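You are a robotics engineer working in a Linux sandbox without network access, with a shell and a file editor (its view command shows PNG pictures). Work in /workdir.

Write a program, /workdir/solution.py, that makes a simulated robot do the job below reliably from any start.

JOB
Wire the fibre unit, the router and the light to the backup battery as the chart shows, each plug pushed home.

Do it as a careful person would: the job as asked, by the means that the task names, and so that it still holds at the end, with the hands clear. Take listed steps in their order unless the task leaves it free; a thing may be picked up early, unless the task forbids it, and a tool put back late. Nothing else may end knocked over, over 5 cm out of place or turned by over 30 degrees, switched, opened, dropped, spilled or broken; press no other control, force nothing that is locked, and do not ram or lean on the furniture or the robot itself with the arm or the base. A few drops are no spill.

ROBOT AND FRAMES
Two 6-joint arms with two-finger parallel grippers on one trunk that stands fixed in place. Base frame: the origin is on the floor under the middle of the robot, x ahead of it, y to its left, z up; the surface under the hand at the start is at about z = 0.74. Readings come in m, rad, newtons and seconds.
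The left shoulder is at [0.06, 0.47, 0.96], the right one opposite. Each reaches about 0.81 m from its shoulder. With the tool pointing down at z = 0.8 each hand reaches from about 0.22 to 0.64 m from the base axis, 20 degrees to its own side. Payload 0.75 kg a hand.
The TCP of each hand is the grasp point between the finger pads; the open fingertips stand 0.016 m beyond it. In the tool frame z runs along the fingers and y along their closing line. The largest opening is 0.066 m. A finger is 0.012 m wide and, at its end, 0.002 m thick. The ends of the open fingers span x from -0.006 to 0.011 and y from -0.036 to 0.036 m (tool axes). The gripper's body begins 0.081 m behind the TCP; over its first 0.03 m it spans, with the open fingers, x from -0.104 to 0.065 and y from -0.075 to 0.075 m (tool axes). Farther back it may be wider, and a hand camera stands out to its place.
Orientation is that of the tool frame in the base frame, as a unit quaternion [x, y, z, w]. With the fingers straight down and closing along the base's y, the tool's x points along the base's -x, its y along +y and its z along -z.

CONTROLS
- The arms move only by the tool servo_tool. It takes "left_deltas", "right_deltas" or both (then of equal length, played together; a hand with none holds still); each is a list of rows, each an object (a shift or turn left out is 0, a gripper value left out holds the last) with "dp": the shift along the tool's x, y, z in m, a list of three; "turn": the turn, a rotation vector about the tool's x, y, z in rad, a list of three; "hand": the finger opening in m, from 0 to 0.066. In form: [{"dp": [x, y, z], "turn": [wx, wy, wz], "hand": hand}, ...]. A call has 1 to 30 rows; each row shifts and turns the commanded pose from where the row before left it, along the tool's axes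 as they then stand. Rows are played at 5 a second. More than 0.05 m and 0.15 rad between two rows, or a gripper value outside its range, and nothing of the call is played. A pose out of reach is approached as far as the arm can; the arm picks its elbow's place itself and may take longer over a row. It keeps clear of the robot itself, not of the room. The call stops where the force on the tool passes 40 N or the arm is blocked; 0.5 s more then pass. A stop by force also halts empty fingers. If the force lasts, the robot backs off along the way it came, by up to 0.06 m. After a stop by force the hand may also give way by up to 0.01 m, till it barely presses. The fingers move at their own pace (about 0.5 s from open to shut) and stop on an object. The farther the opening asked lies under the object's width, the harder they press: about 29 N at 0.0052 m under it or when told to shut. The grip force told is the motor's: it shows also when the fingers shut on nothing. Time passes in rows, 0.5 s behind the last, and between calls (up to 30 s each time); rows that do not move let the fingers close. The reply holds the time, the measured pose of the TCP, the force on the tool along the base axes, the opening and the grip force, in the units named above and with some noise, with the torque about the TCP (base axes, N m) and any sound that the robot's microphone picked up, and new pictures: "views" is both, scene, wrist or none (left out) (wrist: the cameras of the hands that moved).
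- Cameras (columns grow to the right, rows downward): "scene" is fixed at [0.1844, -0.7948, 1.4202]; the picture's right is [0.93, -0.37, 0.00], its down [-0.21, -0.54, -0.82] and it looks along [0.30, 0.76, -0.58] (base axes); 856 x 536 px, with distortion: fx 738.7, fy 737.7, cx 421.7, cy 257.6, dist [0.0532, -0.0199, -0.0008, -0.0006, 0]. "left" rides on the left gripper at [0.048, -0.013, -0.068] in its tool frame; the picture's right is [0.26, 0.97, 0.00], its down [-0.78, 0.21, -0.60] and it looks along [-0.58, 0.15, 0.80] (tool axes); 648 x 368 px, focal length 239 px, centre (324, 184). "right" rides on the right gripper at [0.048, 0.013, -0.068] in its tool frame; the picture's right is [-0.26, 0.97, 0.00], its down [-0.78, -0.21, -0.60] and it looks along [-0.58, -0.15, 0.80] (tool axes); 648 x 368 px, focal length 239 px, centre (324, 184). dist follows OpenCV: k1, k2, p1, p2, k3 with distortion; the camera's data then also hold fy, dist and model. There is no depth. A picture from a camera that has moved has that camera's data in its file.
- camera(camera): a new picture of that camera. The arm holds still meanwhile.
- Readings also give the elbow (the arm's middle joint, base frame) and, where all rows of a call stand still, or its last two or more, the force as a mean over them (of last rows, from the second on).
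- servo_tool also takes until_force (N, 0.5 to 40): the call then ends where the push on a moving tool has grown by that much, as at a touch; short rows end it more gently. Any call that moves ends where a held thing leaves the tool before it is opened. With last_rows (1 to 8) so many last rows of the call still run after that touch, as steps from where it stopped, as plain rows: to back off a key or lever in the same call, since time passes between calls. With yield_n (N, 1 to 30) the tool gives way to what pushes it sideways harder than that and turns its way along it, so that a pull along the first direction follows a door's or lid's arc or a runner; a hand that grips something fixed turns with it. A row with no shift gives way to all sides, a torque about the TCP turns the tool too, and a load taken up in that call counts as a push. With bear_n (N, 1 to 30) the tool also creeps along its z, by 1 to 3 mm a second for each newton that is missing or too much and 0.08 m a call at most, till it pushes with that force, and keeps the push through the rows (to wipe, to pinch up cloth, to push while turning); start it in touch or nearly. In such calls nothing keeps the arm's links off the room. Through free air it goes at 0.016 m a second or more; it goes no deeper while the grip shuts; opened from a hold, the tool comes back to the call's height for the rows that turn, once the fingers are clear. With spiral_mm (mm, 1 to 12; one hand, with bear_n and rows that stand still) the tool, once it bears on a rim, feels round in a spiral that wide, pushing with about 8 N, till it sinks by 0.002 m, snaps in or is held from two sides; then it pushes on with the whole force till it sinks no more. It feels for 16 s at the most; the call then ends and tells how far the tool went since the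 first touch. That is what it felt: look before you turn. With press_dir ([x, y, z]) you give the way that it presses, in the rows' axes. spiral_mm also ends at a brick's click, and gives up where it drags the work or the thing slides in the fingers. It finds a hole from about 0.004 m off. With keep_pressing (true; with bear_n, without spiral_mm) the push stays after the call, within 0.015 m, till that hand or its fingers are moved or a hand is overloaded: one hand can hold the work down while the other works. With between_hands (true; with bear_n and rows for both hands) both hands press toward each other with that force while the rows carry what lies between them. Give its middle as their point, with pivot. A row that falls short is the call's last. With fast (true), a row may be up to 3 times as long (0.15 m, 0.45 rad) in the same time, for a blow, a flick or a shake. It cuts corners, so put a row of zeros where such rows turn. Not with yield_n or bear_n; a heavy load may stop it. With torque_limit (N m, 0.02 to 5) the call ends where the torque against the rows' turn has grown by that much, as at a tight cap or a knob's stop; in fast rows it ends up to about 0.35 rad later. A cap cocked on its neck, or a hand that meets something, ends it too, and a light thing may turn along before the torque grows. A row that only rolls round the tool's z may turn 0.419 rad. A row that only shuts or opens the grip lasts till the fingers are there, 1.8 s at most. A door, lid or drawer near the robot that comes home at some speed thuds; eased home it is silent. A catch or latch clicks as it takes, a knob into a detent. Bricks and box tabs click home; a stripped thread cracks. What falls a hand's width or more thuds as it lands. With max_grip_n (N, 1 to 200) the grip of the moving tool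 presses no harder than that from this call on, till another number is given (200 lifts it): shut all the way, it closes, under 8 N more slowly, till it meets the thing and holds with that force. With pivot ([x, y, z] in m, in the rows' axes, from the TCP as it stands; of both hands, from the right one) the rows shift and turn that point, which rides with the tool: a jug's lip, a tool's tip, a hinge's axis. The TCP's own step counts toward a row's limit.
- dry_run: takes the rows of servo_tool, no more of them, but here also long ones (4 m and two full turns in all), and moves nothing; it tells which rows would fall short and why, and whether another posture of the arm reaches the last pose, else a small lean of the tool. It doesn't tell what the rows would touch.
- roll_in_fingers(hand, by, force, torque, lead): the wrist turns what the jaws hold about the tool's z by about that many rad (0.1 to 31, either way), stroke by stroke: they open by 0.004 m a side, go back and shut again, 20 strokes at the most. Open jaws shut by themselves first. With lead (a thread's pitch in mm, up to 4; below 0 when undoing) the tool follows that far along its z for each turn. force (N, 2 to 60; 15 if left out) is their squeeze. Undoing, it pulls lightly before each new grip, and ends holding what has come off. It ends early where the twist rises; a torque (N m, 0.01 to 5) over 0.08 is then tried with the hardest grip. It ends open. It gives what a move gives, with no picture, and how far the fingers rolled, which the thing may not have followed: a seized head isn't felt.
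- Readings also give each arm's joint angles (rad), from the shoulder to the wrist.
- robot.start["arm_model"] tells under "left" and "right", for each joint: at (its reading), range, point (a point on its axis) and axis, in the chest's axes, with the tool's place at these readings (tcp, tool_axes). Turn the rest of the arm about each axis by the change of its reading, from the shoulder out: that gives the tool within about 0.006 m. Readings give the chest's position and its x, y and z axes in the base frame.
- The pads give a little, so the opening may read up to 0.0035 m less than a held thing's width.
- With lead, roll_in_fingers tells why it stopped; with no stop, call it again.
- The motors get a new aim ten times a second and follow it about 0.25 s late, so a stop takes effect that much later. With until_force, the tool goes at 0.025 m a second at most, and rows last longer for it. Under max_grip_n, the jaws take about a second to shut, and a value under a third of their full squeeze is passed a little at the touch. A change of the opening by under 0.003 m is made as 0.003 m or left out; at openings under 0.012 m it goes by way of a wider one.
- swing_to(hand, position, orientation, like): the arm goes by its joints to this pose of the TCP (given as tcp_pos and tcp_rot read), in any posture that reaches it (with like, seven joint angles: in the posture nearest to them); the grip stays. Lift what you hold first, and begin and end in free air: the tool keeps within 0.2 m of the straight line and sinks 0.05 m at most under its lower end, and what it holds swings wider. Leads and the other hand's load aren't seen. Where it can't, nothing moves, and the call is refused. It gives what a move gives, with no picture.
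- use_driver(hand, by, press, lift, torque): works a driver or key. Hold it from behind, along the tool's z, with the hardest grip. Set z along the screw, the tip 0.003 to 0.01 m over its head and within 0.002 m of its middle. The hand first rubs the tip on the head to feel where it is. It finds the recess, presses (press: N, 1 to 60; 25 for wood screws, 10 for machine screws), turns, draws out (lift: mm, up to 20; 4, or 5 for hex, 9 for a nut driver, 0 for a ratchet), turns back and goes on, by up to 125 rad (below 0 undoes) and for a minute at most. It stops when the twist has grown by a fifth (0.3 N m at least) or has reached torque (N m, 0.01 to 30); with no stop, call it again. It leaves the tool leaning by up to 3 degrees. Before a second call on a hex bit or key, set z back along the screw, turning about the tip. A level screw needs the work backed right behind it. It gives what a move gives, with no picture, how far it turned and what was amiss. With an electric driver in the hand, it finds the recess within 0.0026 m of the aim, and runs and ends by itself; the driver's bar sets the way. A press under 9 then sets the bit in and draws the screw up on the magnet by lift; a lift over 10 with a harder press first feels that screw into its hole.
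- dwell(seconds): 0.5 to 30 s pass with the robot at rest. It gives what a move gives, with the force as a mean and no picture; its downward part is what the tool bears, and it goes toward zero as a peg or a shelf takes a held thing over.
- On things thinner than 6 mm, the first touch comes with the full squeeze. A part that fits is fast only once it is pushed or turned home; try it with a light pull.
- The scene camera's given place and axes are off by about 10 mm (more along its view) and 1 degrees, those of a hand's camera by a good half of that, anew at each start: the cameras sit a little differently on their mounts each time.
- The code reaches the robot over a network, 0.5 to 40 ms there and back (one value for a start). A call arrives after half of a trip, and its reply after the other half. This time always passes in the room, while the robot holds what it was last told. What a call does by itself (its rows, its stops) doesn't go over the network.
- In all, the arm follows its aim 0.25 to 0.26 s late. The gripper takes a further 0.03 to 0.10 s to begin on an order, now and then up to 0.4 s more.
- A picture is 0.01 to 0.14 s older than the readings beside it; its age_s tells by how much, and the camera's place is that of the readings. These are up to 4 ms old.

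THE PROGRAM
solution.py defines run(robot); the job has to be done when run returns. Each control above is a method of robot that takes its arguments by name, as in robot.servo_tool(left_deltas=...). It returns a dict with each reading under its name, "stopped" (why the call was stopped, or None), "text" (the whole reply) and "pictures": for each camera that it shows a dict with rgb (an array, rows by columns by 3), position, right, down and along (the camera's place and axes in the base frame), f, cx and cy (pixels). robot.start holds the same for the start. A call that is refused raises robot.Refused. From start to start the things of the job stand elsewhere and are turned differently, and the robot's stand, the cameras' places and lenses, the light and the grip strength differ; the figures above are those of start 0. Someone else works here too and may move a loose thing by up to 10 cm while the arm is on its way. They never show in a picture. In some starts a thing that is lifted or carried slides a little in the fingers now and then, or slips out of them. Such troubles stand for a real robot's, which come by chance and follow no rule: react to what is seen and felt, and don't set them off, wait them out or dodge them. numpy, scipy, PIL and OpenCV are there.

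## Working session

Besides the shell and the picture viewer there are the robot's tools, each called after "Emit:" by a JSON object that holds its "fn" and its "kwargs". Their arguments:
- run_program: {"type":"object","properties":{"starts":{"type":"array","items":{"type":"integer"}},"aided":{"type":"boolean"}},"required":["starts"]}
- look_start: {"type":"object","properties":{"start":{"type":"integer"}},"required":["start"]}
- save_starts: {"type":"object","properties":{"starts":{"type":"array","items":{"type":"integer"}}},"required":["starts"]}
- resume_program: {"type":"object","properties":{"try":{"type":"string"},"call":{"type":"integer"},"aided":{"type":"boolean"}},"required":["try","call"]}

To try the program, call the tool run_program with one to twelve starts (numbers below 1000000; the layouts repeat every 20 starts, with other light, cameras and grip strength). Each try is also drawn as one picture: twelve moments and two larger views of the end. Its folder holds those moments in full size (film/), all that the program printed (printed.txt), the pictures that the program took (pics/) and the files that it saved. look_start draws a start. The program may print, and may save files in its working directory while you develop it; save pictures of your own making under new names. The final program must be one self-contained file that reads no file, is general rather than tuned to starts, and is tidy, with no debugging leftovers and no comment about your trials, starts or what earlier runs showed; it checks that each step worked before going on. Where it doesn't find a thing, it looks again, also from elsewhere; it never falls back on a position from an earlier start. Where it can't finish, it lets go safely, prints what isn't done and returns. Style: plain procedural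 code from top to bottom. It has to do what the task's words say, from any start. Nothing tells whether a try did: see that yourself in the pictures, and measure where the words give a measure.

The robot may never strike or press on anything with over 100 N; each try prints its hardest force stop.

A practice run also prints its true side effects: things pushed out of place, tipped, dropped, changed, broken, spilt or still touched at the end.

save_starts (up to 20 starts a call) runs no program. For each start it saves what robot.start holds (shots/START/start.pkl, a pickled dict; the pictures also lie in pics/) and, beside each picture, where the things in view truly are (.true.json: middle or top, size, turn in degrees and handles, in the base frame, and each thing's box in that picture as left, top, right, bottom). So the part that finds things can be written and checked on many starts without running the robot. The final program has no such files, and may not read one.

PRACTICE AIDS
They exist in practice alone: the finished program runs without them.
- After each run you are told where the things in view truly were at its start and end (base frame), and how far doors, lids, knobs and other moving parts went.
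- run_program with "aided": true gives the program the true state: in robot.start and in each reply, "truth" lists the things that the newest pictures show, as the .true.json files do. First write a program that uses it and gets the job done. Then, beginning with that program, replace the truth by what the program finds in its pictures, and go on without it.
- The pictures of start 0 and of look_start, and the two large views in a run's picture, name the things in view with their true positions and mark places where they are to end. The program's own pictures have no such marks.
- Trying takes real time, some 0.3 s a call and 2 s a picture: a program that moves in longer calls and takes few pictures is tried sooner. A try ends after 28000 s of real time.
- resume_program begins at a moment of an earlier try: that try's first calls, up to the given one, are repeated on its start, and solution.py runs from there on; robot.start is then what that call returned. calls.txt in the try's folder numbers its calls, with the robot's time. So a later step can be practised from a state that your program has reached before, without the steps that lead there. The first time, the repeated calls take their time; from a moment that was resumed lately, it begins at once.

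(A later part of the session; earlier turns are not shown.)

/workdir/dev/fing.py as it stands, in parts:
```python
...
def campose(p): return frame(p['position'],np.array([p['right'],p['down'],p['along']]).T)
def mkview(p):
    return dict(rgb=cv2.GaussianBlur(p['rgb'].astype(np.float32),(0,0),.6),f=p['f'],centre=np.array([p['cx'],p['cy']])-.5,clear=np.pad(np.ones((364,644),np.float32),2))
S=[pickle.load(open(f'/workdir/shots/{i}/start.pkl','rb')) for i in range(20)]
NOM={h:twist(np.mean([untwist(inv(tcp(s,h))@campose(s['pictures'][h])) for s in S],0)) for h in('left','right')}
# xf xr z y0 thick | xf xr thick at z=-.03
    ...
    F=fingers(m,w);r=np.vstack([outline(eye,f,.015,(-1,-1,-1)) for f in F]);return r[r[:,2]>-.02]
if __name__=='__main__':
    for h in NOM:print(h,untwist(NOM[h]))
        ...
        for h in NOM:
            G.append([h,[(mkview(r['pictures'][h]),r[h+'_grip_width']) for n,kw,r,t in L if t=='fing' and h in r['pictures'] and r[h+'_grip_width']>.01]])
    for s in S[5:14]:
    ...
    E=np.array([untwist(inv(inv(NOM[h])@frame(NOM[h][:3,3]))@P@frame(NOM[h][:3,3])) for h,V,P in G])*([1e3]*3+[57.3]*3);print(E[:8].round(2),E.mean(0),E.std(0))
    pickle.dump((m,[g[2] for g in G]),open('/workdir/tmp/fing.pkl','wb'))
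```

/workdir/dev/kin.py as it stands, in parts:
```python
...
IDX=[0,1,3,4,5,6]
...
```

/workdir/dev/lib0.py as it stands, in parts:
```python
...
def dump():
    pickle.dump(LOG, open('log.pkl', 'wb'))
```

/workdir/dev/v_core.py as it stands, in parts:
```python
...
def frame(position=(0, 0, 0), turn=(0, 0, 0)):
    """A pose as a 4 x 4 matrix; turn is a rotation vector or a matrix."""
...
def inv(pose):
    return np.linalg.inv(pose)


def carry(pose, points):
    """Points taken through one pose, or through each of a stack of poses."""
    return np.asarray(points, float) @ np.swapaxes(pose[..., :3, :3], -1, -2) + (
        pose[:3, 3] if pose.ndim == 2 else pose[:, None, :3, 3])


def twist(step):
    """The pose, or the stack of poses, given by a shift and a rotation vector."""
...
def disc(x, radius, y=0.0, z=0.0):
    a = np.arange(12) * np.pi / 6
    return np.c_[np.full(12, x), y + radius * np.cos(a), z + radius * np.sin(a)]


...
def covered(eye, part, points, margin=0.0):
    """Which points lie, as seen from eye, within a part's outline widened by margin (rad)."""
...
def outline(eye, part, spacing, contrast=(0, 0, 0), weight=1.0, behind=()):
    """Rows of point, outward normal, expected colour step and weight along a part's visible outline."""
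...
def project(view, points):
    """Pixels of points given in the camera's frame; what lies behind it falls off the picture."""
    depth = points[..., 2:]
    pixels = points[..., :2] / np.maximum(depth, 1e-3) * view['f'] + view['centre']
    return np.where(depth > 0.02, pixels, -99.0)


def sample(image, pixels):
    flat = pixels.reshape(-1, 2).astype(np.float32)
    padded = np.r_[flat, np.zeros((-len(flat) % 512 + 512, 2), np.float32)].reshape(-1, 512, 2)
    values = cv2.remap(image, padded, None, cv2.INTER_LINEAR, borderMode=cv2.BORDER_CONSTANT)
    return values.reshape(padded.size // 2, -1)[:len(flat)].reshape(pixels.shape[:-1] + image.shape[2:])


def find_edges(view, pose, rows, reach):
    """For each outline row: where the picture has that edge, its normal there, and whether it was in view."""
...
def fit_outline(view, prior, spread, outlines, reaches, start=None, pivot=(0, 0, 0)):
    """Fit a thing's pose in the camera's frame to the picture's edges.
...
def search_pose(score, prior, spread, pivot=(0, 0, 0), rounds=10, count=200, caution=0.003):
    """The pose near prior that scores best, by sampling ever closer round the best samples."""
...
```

View /workdir/tmp/a.png

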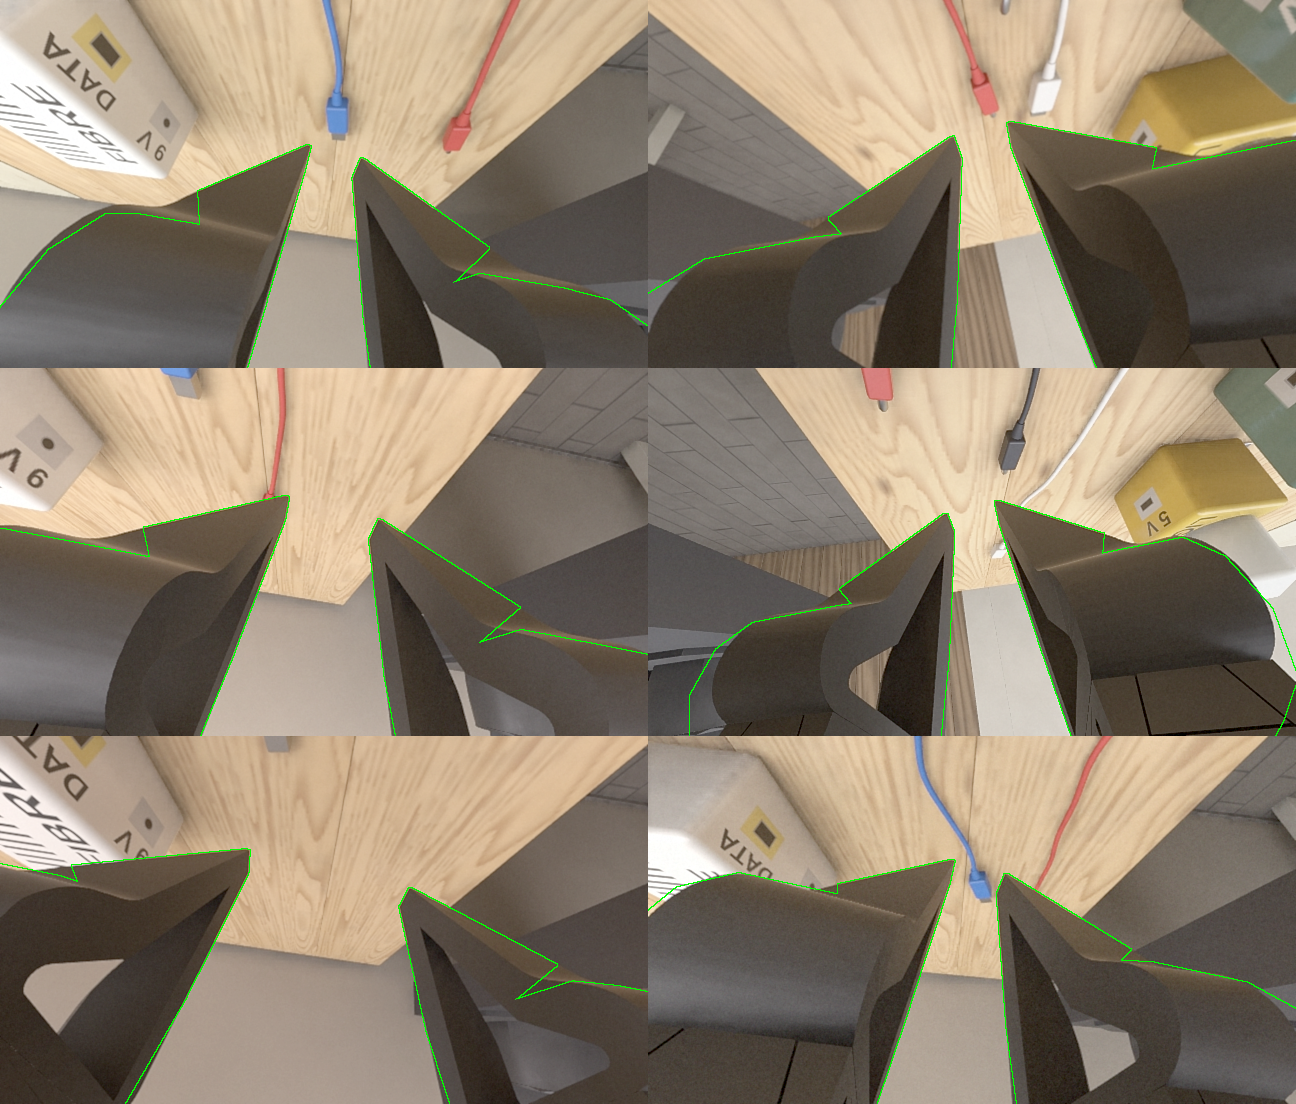

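```bash
cd /workdir
cd dev; cat > plugba.py <<'E'
from fing import *
m,PP=pickle.load(open('/workdir/tmp/fing.pkl','rb'))
def fparts(w):
    o=[]
    for s in(-1,1):
        a=np.arange(12)*np.pi/6
        o.append((np.array([(x,s*(w/2+y),z) for x,y,z in((-.0012,0,.0161),(-.0012,.0016,.0161),(.0085,.0001,.0164),(.0085,.0016,.0164),(-.0225,.0058,-.042),(-.0225,.027,-.042),(.0203,.0049,-.042),(.0203,.027,-.042))]),0.))
        o.append((np.array([(.0181+.0125*np.cos(t),s*(w/2+y),-.0528+.0125*np.sin(t)) for t in a for y in(.007,.025)]+[(x,s*(w/2+y),z) for x,y,z in((-.02,.006,-.036),(-.034,.009,-.075),(-.034,.03,-.075))]),0.))
    return o
CM={}
def clearmask(P,w,key):
    key=(key,round(w,3))
    if key not in CM:
        u,v=np.meshgrid(np.arange(648),np.arange(368));d=np.stack([(u-323.5)/238.6,(v-183.5)/238.6,u*0+1],-1).reshape(-1,3);Q=inv(P);pts=carry(Q,d)
        M=np.any([covered(Q[:3,3],f,pts,.006) for f in fparts(w)],0).reshape(u.shape);CM[key]=(~M).astype(np.float32)*np.pad(np.ones((364,644),np.float32),2)
    return CM[key]
# W H L rad | tipL tipW tipH tiprad | bootL r0 r1
D0={'barrel':[.013,.013,.026,.0015,.010,.0055,.0055,.002,.012,.004,.003],'white':[.017,.013,.025,.0015,.010,.012,.0045,.0005,.012,.004,.003],'blue':[.016,.013,.026,.0015,.013,.0117,.008,.0005,.012,.004,.003]}
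def pparts(d):
    def bx(xs,ys,zs,r): return np.array(list(itertools.product(*[(s[0]+r,s[1]-r) for s in(xs,ys,zs)]))),r
    tip=bx((-.003,d[4]),(-d[5]/2,d[5]/2),(-d[6]/2,d[6]/2),d[7])
    return [bx((-d[2],0),(-d[0]/2,d[0]/2),(-d[1]/2,d[1]/2),d[3]),tip,(np.r_[disc(-d[2],d[9]),disc(-d[2]-d[8],d[10])],0.)]
CON={'red':(0,-1,-.3),'blue':(-1,-.3,.5),'black':(-1,-1,-.5),'white':(-.5,0,1)}
def poutl(d,col,eye):
    b,t,k=pparts(d);cab=(np.r_[disc(-d[2]-d[8],.002),disc(-d[2]-d[8]-.01,.002)],0.)
    return np.vstack([outline(eye,b,.012,CON[col],1,[t,k] if eye[0]>0 else [k])if eye[0]>0 or 1 else 0,outline(eye,t,.012,(0,0,0),.7,[b]),outline(eye,k,.012,CON[col],.7,[b,cab])])
def like(rgb,col):
    L=np.log(rgb+8);w=np.median(L[(L[...,0]-L[...,2]>.35)&(L[...,0]-L[...,1]<.45)&(rgb[...,0]>90)],0);l=L-w;sg=lambda x:1/(1+np.exp(-x))
    rg=l[...,0]-l[...,1];br=l[...,2]-l[...,0]
    return {'red':sg((rg-.35)/.07),'blue':sg((br-1.05)/.1),'white':sg((br-.28)/.05)*sg((l[...,1]+.6)/.1)*sg((1-br)/.1),'black':sg((-l[...,1]-.85)/.12)*sg((br-.1)/.07)*sg((1-br)/.1)}[col].astype(np.float32)
if __name__=='__main__':
  obs={k:[] for k in D0}
  for run,st in(('004',0),('003',0),('003',1),('003',4),('003',14)):
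    L=pickle.load(open(f'/workdir/runs/{run}_start{st}/log.pkl','rb'));W={}
    for i,(n,kw,r,tag) in enumerate(L):
        for h in NOM: W[h]=r.get(h+'_grip_width',W.get(h))
        for h in NOM:
            if h not in r['pictures'] or tag not in('pre','low','dev','pick'):continue
            p=r['pictures'][h];k=[0,1,4,14].index(st)*2+(h=='right')
            for t in r['truth']:
                if 'plug' not in t['name'] or t['tilt']!=90:continue
                col=t['name'].split()[0];kind=col if col in D0 else 'barrel';d=D0[kind]
                P=inv(campose(p))@frame(t['centre'],[0,0,np.radians(t['yaw']+90)])@frame([.013,0,0]);dist=np.linalg.norm(P[:3,3])
                v=mkview(p);v['clear']=clearmask(PP[k],W[h],k)
                if dist>.17 or sample(v['clear'],project(v,carry(P,np.array([[.01,0,0],[-.035,0,0],[-.012,.015,0],[-.012,-.015,0]])))).min()<1:continue
                lk=cv2.GaussianBlur(like(v['rgb'],col),(0,0),1.5);eye=inv(P)[:3,3];b,tp,kk=pparts(d);rows=outline(eye,b,.01,behind=[kk])
                ins=np.r_[rows[:,:3]-.002*rows[:,3:6],[[x,0,0] for x in np.linspace(-.04,-.004,20)]];out=rows[:,:3]+.003*rows[:,3:6]
                sc=lambda Q:sample(lk,project(v,carry(Q,ins))).mean(1)-sample(lk,project(v,carry(Q,out))).mean(1)
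                Q=search_pose(sc,P,[.012,.012,.005,.04,.04,.1],(-.013,0,0));s=sc(Q[None])[0]
                if s>.6:obs[kind].append([v,col,Q,Q,s])
  tiles=[]
  for kind,O in obs.items():
    d=np.array(D0[kind]);n=len(d);print(kind,len(O))
    for reach in[4,3,3,2,2,2,1.5,1.5,1.5,1,1,1]:
        A=np.zeros((n,n));bb=np.zeros(n);sh=[]
        for o in O:
            v,col,P0,P,_=o;f=fit_outline(v,P0,[.01,.01,.01,.05,.05,.1],lambda e:poutl(d,col,e),[reach]*2,P,(-.013,0,0));o[3]=P=f['pose'];o[4]=f['share'];eye=inv(P)[:3,3]
            rows=poutl(d,col,eye);q,nn,seen,sure=find_edges(v,P,rows,reach)
            # support-function derivative: which part owns each row
            pp=pparts(d);sup=lambda ps:np.array([(rows[:,3:6]@c.T).max(1)+r for c,r in ps]);S0=sup(pp);own=np.abs(S0-(rows[:,:3]*rows[:,3:6]).sum(1)).argmin(0);ar=np.arange(len(rows))
            g=lambda x:((project(v,carry(P@twist(x[n:]),rows[:,:3]+rows[:,3:6]*(sup(pparts(d+x[:n]))-S0)[own,ar][:,None]))-q)*nn).sum(1)
            e=g(np.zeros(n+6));J=np.array([(g(z*1e-6)-g(-z*1e-6))/2e-6 for z in np.eye(n+6)]).T;wt=rows[:,9]*sure/(1+(e/(.35*reach))**2)/(.5*reach)**2
            H=J.T@(wt[:,None]*J);gr=J.T@(wt*e);Hx=np.linalg.inv(H[n:,n:]+np.diag(1/np.square([.01,.01,.01,.05,.05,.1])));A+=H[:n,:n]-H[:n,n:]@Hx@H[n:,:n];bb+=gr[:n]-H[:n,n:]@Hx@gr[n:]
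        pr=np.full(n,1/.0005**2);pr[0]=1e14;d-=np.linalg.solve(A+np.diag(pr),bb);d[7]=np.clip(d[7],.0002,min(d[5],d[6])/2-1e-5)
    print((d*1e3).round(2),'total',(d[2]+d[4]+d[8]).round(4),np.median([o[4] for o in O]))
    for v,col,_,P,s in sorted(O,key=lambda o:o[3][2,3])[:24:3]:
        c=project(v,carry(P,[[-.013,0,0]]))[0];z=3.;M=np.array([[z,0,105-z*c[0]],[0,z,105-z*c[1]]]);im=cv2.warpAffine(v['rgb'],M,(210,210),flags=cv2.INTER_CUBIC).clip(0,255).astype(np.uint8)[:,:,::-1].copy()
        for u in project(v,carry(P,poutl(d,col,inv(P)[:3,3])[:,:3])):cv2.circle(im,tuple(np.round((u-c)*z+105).astype(int)),1,(0,255,0),-1)
        tiles.append(im)
    while len(tiles)%8:tiles.append(tiles[0]*0)
  cv2.imwrite('/workdir/tmp/a.png',np.vstack([np.hstack(tiles[i:i+8]) for i in range(0,len(tiles),8)]))
E
time python3 plugba.py
```

```text
barrel 10
[13.   13.3  28.4   1.82 10.01  5.01  5.31  2.39 11.87  4.33  2.62] total 0.0503 0.9762797585114342
white 6
[17.   12.76 26.45  1.18  8.27 12.45  4.72  0.2  11.53  4.38  3.01] total 0.0463 0.8939035429529086
blue 13
[16.   13.17 28.09  1.87 11.51 12.16  7.58  0.2  11.87  4.35  2.54] total 0.0515 0.971774193528795
real	0m9.962s
user	0m11.984s
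sys	0m0.384s
```

View /workdir/tmp/a.png

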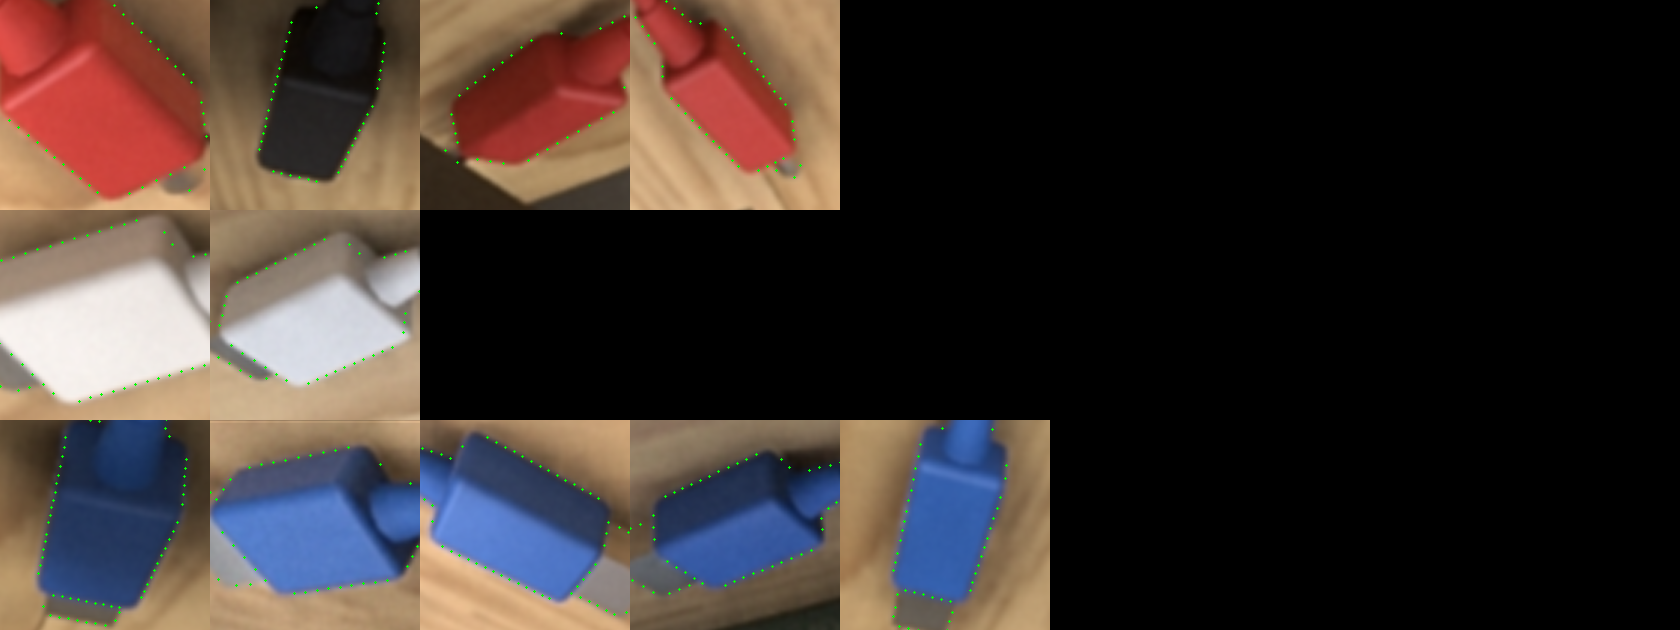

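```bash
cd /workdir
cd dev; cat > v_row.py <<'E'

# ---------------------------------------------------------------- shapes of the things
# The row's frame lies on the table under the devices' fronts: x into them, y to the left, z up.
DEVICES = {  # right side, left side, depth, height, colour of the front
    'fibre': (0.2040, 0.3171, 0.080, 0.068, (200, 190, 180)),
    'router': (0.0354, 0.1668, 0.094, 0.066, (55, 50, 48)),
    'battery': (-0.1804, -0.0033, 0.100, 0.0765, (60, 85, 60)),
    'light': (-0.2965, -0.2229, 0.072, 0.063, (170, 120, 25))}
SOCKET_HEIGHT = 0.0343
SOCKETS = {  # place along the row, the lead that the chart gives it, device, colour of its plate
    'fibre 9 V': (0.2890, 'red', 'fibre', (150, 140, 130)),
    'fibre data': (0.2330, 'blue', 'fibre', (180, 145, 60)),
    'router data': (0.1355, 'blue', 'router', (180, 145, 60)),
    'router 12 V': (0.0681, 'black', 'router', (150, 135, 120)),
    'battery 12 V': (-0.0358, 'black', 'battery', (150, 135, 120)),
    'battery 9 V': (-0.0916, 'red', 'battery', (150, 135, 120)),
    'battery 5 V': (-0.1472, 'white', 'battery', (150, 135, 120)),
    'light 5 V': (-0.2600, 'white', 'light', (150, 135, 120))}
PLATE = (0.0130, 0.0100)
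HOLES = {'red': (0.0031, 0.0031), 'black': (0.0031, 0.0031), 'white': (0.00665, 0.0028), 'blue': (0.0065, 0.00445)}
ROUND = ('red', 'black')
WOOD = (190, 145, 95)
DEVICE_PARTS = [box((0, depth), (right, left), (0, height), 0.0034) for right, left, depth, height, _ in DEVICES.values()]


def finger_parts(width):
    """Wedge and knuckle of both fingers in the tool's frame."""
    wedge = np.array([(-1.2, 0, 16.1), (-1.2, 1.6, 16.1), (8.5, 0.1, 16.4), (8.5, 1.6, 16.4),
                      (-22.5, 5.8, -42), (-22.5, 27.2, -42), (20.3, 4.9, -42), (20.3, 27.2, -42)]) / 1000
    knuckle = np.array([(18.1 + 12.5 * np.cos(a), y, -52.8 + 12.5 * np.sin(a)) for a in np.arange(12) * np.pi / 6 for y in (7, 25)]
                       + [(-20, 6, -36), (-34, 9, -75), (-34, 30, -75)]) / 1000
    return [((corners + (0, width / 2, 0)) * (1, side, 1), 0.0) for corners in (wedge, knuckle) for side in (-1, 1)]


def finger_outline(eye, width):
    rows = np.vstack([outline(eye, part, 0.015, (-1, -1, -1)) for part in finger_parts(width)[:2]])
    return rows[rows[:, 2] > -0.02]


def row_outline(eye):
    rows = []
    for y, lead, device, plate_colour in SOCKETS.values():
        if eye[0] > -0.2 * abs(eye[1] - y):
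            continue
        plate, hole = (box((0, 0), (y - w, y + w), (SOCKET_HEIGHT - h, SOCKET_HEIGHT + h)) for w, h in (PLATE, HOLES[lead]))
        if lead in ROUND:
            hole = disc(0, HOLES[lead][0] * 1.02, y, SOCKET_HEIGHT), 0.0
        rows.append(outline(eye, plate, 0.018, np.subtract(plate_colour, DEVICES[device][4])))
        rows.append(outline(eye, hole, 0.012, (-1, -1, -1)))
    for part in DEVICE_PARTS:
        nearer = [other for other in DEVICE_PARTS if abs(other[0][:, 1].mean() - eye[1]) < abs(part[0][:, 1].mean() - eye[1])]
        rows.append(outline(eye, part, 0.03, weight=0.15, behind=nearer))
    return np.vstack(rows)


def row_surface():
    """Points on the devices and on the table before them, and their rough colours."""
    points, colours = [], []
    for right, left, depth, height, colour in DEVICES.values():
        for y in np.arange(right + 0.003, left, 0.005):
            for z in np.arange(0.003, height, 0.005):
                plates = [s[3] for s in SOCKETS.values() if abs(y - s[0]) < PLATE[0] and abs(z - SOCKET_HEIGHT) < PLATE[1]]
                points.append((0, y, z))
                colours.append(plates[0] if plates else colour)
            for x in np.arange(0.004, 0.6 * depth, 0.008):
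                points.append((x, y, height))
                colours.append(np.multiply(colour, 1.25))
    for y in np.arange(-0.34, 0.36, 0.005):
        beside = not any(d[0] - 0.004 < y < d[1] + 0.004 for d in DEVICES.values())
        for x in (-0.005, -0.012, -0.02) + beside * (0.003, 0.01, 0.02):
            points.append((x, y, 0))
            colours.append(WOOD)
    return np.array(points), tones(np.array(colours))


def tones(rgb):
    """Brightness and two hues on a scale on which exposure and colour cast are mere offsets."""
    logs = np.log(np.asarray(rgb, np.float32) + 20)
    return np.stack([logs.mean(-1), 2 * (logs[..., 0] - logs[..., 1]), 1.5 * (logs[..., 1] - logs[..., 2])], -1)


ROW_POINTS, ROW_TONES = row_surface()


def row_likeness(view, prior):
    """A function that tells for poses of the row how well its colours agree with the picture."""
    image = cv2.GaussianBlur(tones(view['rgb']), (0, 0), 1.5)
    pixels = project(view, carry(prior, ROW_POINTS))
    near = np.flatnonzero((np.abs(pixels - view['centre']) < view['centre'] + 60).all(1))
    near = np.random.default_rng(0).permutation(near)[:700]

    def score(poses):
        pixels = project(view, carry(poses, ROW_POINTS[near]))
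        weight = sample(view['clear'], pixels)[..., None]
        total = weight.sum(1, keepdims=True) + 1e-6
        seen, model = ((t - (t * weight).sum(1, keepdims=True) / total) * weight for t in (sample(image, pixels), ROW_TONES[near]))
        return (seen * model).sum((1, 2)) / np.sqrt((seen ** 2).sum((1, 2)) * (model ** 2).sum((1, 2)) + 400)
    return score
E
cat > armfit.py <<'E'
import time
from plugba import *
exec(open('/workdir/dev/v_row.py').read())
from kin import Arm,IDX
m_,D=pickle.load(open('/workdir/tmp/ba2.pkl','rb'))
ROW={0:(.511,-.033),1:(.55,-.034),4:(.511,-.038),14:(.507,.01)}
out=[]
for si,st in enumerate((0,1,4,14)):
    L=pickle.load(open(f'/workdir/runs/003_start{st}/log.pkl','rb'))
    for h in NOM:
        k=si*2+(h=='right');E=np.eye(4);qs=[]
        for i,(n,kw,r,tag) in enumerate(L):
            if tag not in('dev','pick') or h not in r['pictures']:continue
            p=r['pictures'][h];v=mkview(p);v['clear']=clearmask(PP[k],.066,k)
            tool=campose(p)@inv(NOM[h]);row=frame([*ROW[st],.74]);P=PP[k]@inv(tool@E)@row;piv=(inv(row)@tool)[:3,3]
            sp=[.01,.01,.006,.05,.05,.05];t=time.time()
            Q=search_pose(row_likeness(v,P),P,sp,piv);f=max((fit_outline(v,P,sp,row_outline,[6,4,3,2,1.5,1,1],q,piv) for q in(Q,P)),key=lambda f:f['share']*f['amount'])
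            true=row@inv(f['pose'])@PP[k]
            if f['share']>.7 and tag=='dev':E=inv(tool)@true
            out.append(dict(st=st,h=h,tag=tag,r={a:b for a,b in r.items() if a!='pictures'},tool=tool,true=inv(row)@true,f=f,piv=piv,start=L[0][2]['arm_model']));qs.append((round(f['share'],2),int(f['amount'])))
        print(st,h,' '.join(f'{a}/{b}' for a,b in qs),round(time.time()-t,2))
pickle.dump(out,open('/workdir/tmp/armfit.pkl','wb'))
E
time python3 armfit.py
```

```text
0 left 0.97/56 0.95/53 0.98/66 0.35/85 0.98/77 0.96/141 0.97/103 0.94/115 0.99/103 0.97/155 0.99/93 0.96/140 0.99/104 0.97/82 0.96/81 1.0/1 0.95/63 0.37
0 right 0.95/53 0.95/76 0.98/55 0.95/77 0.97/71 0.95/80 0.96/81 0.97/110 0.97/103 0.95/107 0.98/66 0.97/118 0.95/115 0.92/61 0.98/85 0.99/19 0.81/4 0.34
1 left 0.92/22 0.47/39 0.97/43 0.96/66 0.99/52 0.97/99 0.95/88 0.97/90 0.98/81 0.97/94 0.98/60 0.97/87 0.99/82 0.92/45 0.91/63 0.0/0 0.97/26 0.32
1 right 0.94/47 0.96/78 0.98/58 0.94/58 0.98/57 0.97/87 0.98/69 0.98/95 0.98/70 0.93/78 0.95/78 0.97/92 0.93/47 0.96/50 0.99/64 0.96/27 0.89/14 0.36
4 left 0.97/27 0.87/20 0.99/45 0.95/99 0.98/75 0.98/130 0.98/74 0.95/104 0.94/84 0.93/113 0.95/77 0.94/122 0.98/91 0.97/77 0.98/72 0.0/0 1.0/36 0.33
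4 right 0.98/77 0.95/82 0.98/75 0.95/114 0.97/80 0.98/108 0.95/94 0.98/116 0.96/72 0.97/129 0.94/75 0.97/133 0.94/104 0.94/60 0.98/71 0.96/38 0.98/25 0.36
14 left 0.98/52 0.91/59 0.99/59 0.97/136 0.96/81 0.96/93 0.97/81 0.94/114 0.98/90 0.96/152 0.97/81 0.96/119 0.98/82 0.96/59 0.94/88 0.96/24 0.99/29 0.36
14 right 0.98/39 0.98/45 0.97/58 0.98/88 0.97/65 0.96/87 0.98/79 0.96/77 0.96/87 0.96/128 0.97/68 0.94/135 0.98/105 0.94/78 0.94/59 1.0/0 0.99/31 0.33
real	0m54.051s
user	0m55.602s
sys	0m1.152s
```

```bash
cd /workdir; ls; ls dev; wc -l dev/*.py
```

```text
dev
pics
runs
shots
solution.py
start0
tmp
armfit.py
ba1.py
ba2.py
ba3.py
e1.py
e2.py
e3.py
fing.py
fing2.py
geo.py
kin.py
lib0.py
mont.py
plugba.py
rowfit.py
tagmont.py
v_core.py
v_row.py
   22 dev/armfit.py
   33 dev/ba1.py
   75 dev/ba2.py
   24 dev/ba3.py
   23 dev/e1.py
   15 dev/e2.py
   36 dev/e3.py
   59 dev/fing.py
   28 dev/fing2.py
   24 dev/geo.py
   32 dev/kin.py
   45 dev/lib0.py
   12 dev/mont.py
   71 dev/plugba.py
   49 dev/rowfit.py
   13 dev/tagmont.py
  181 dev/v_core.py
   98 dev/v_row.py
  840 total
```

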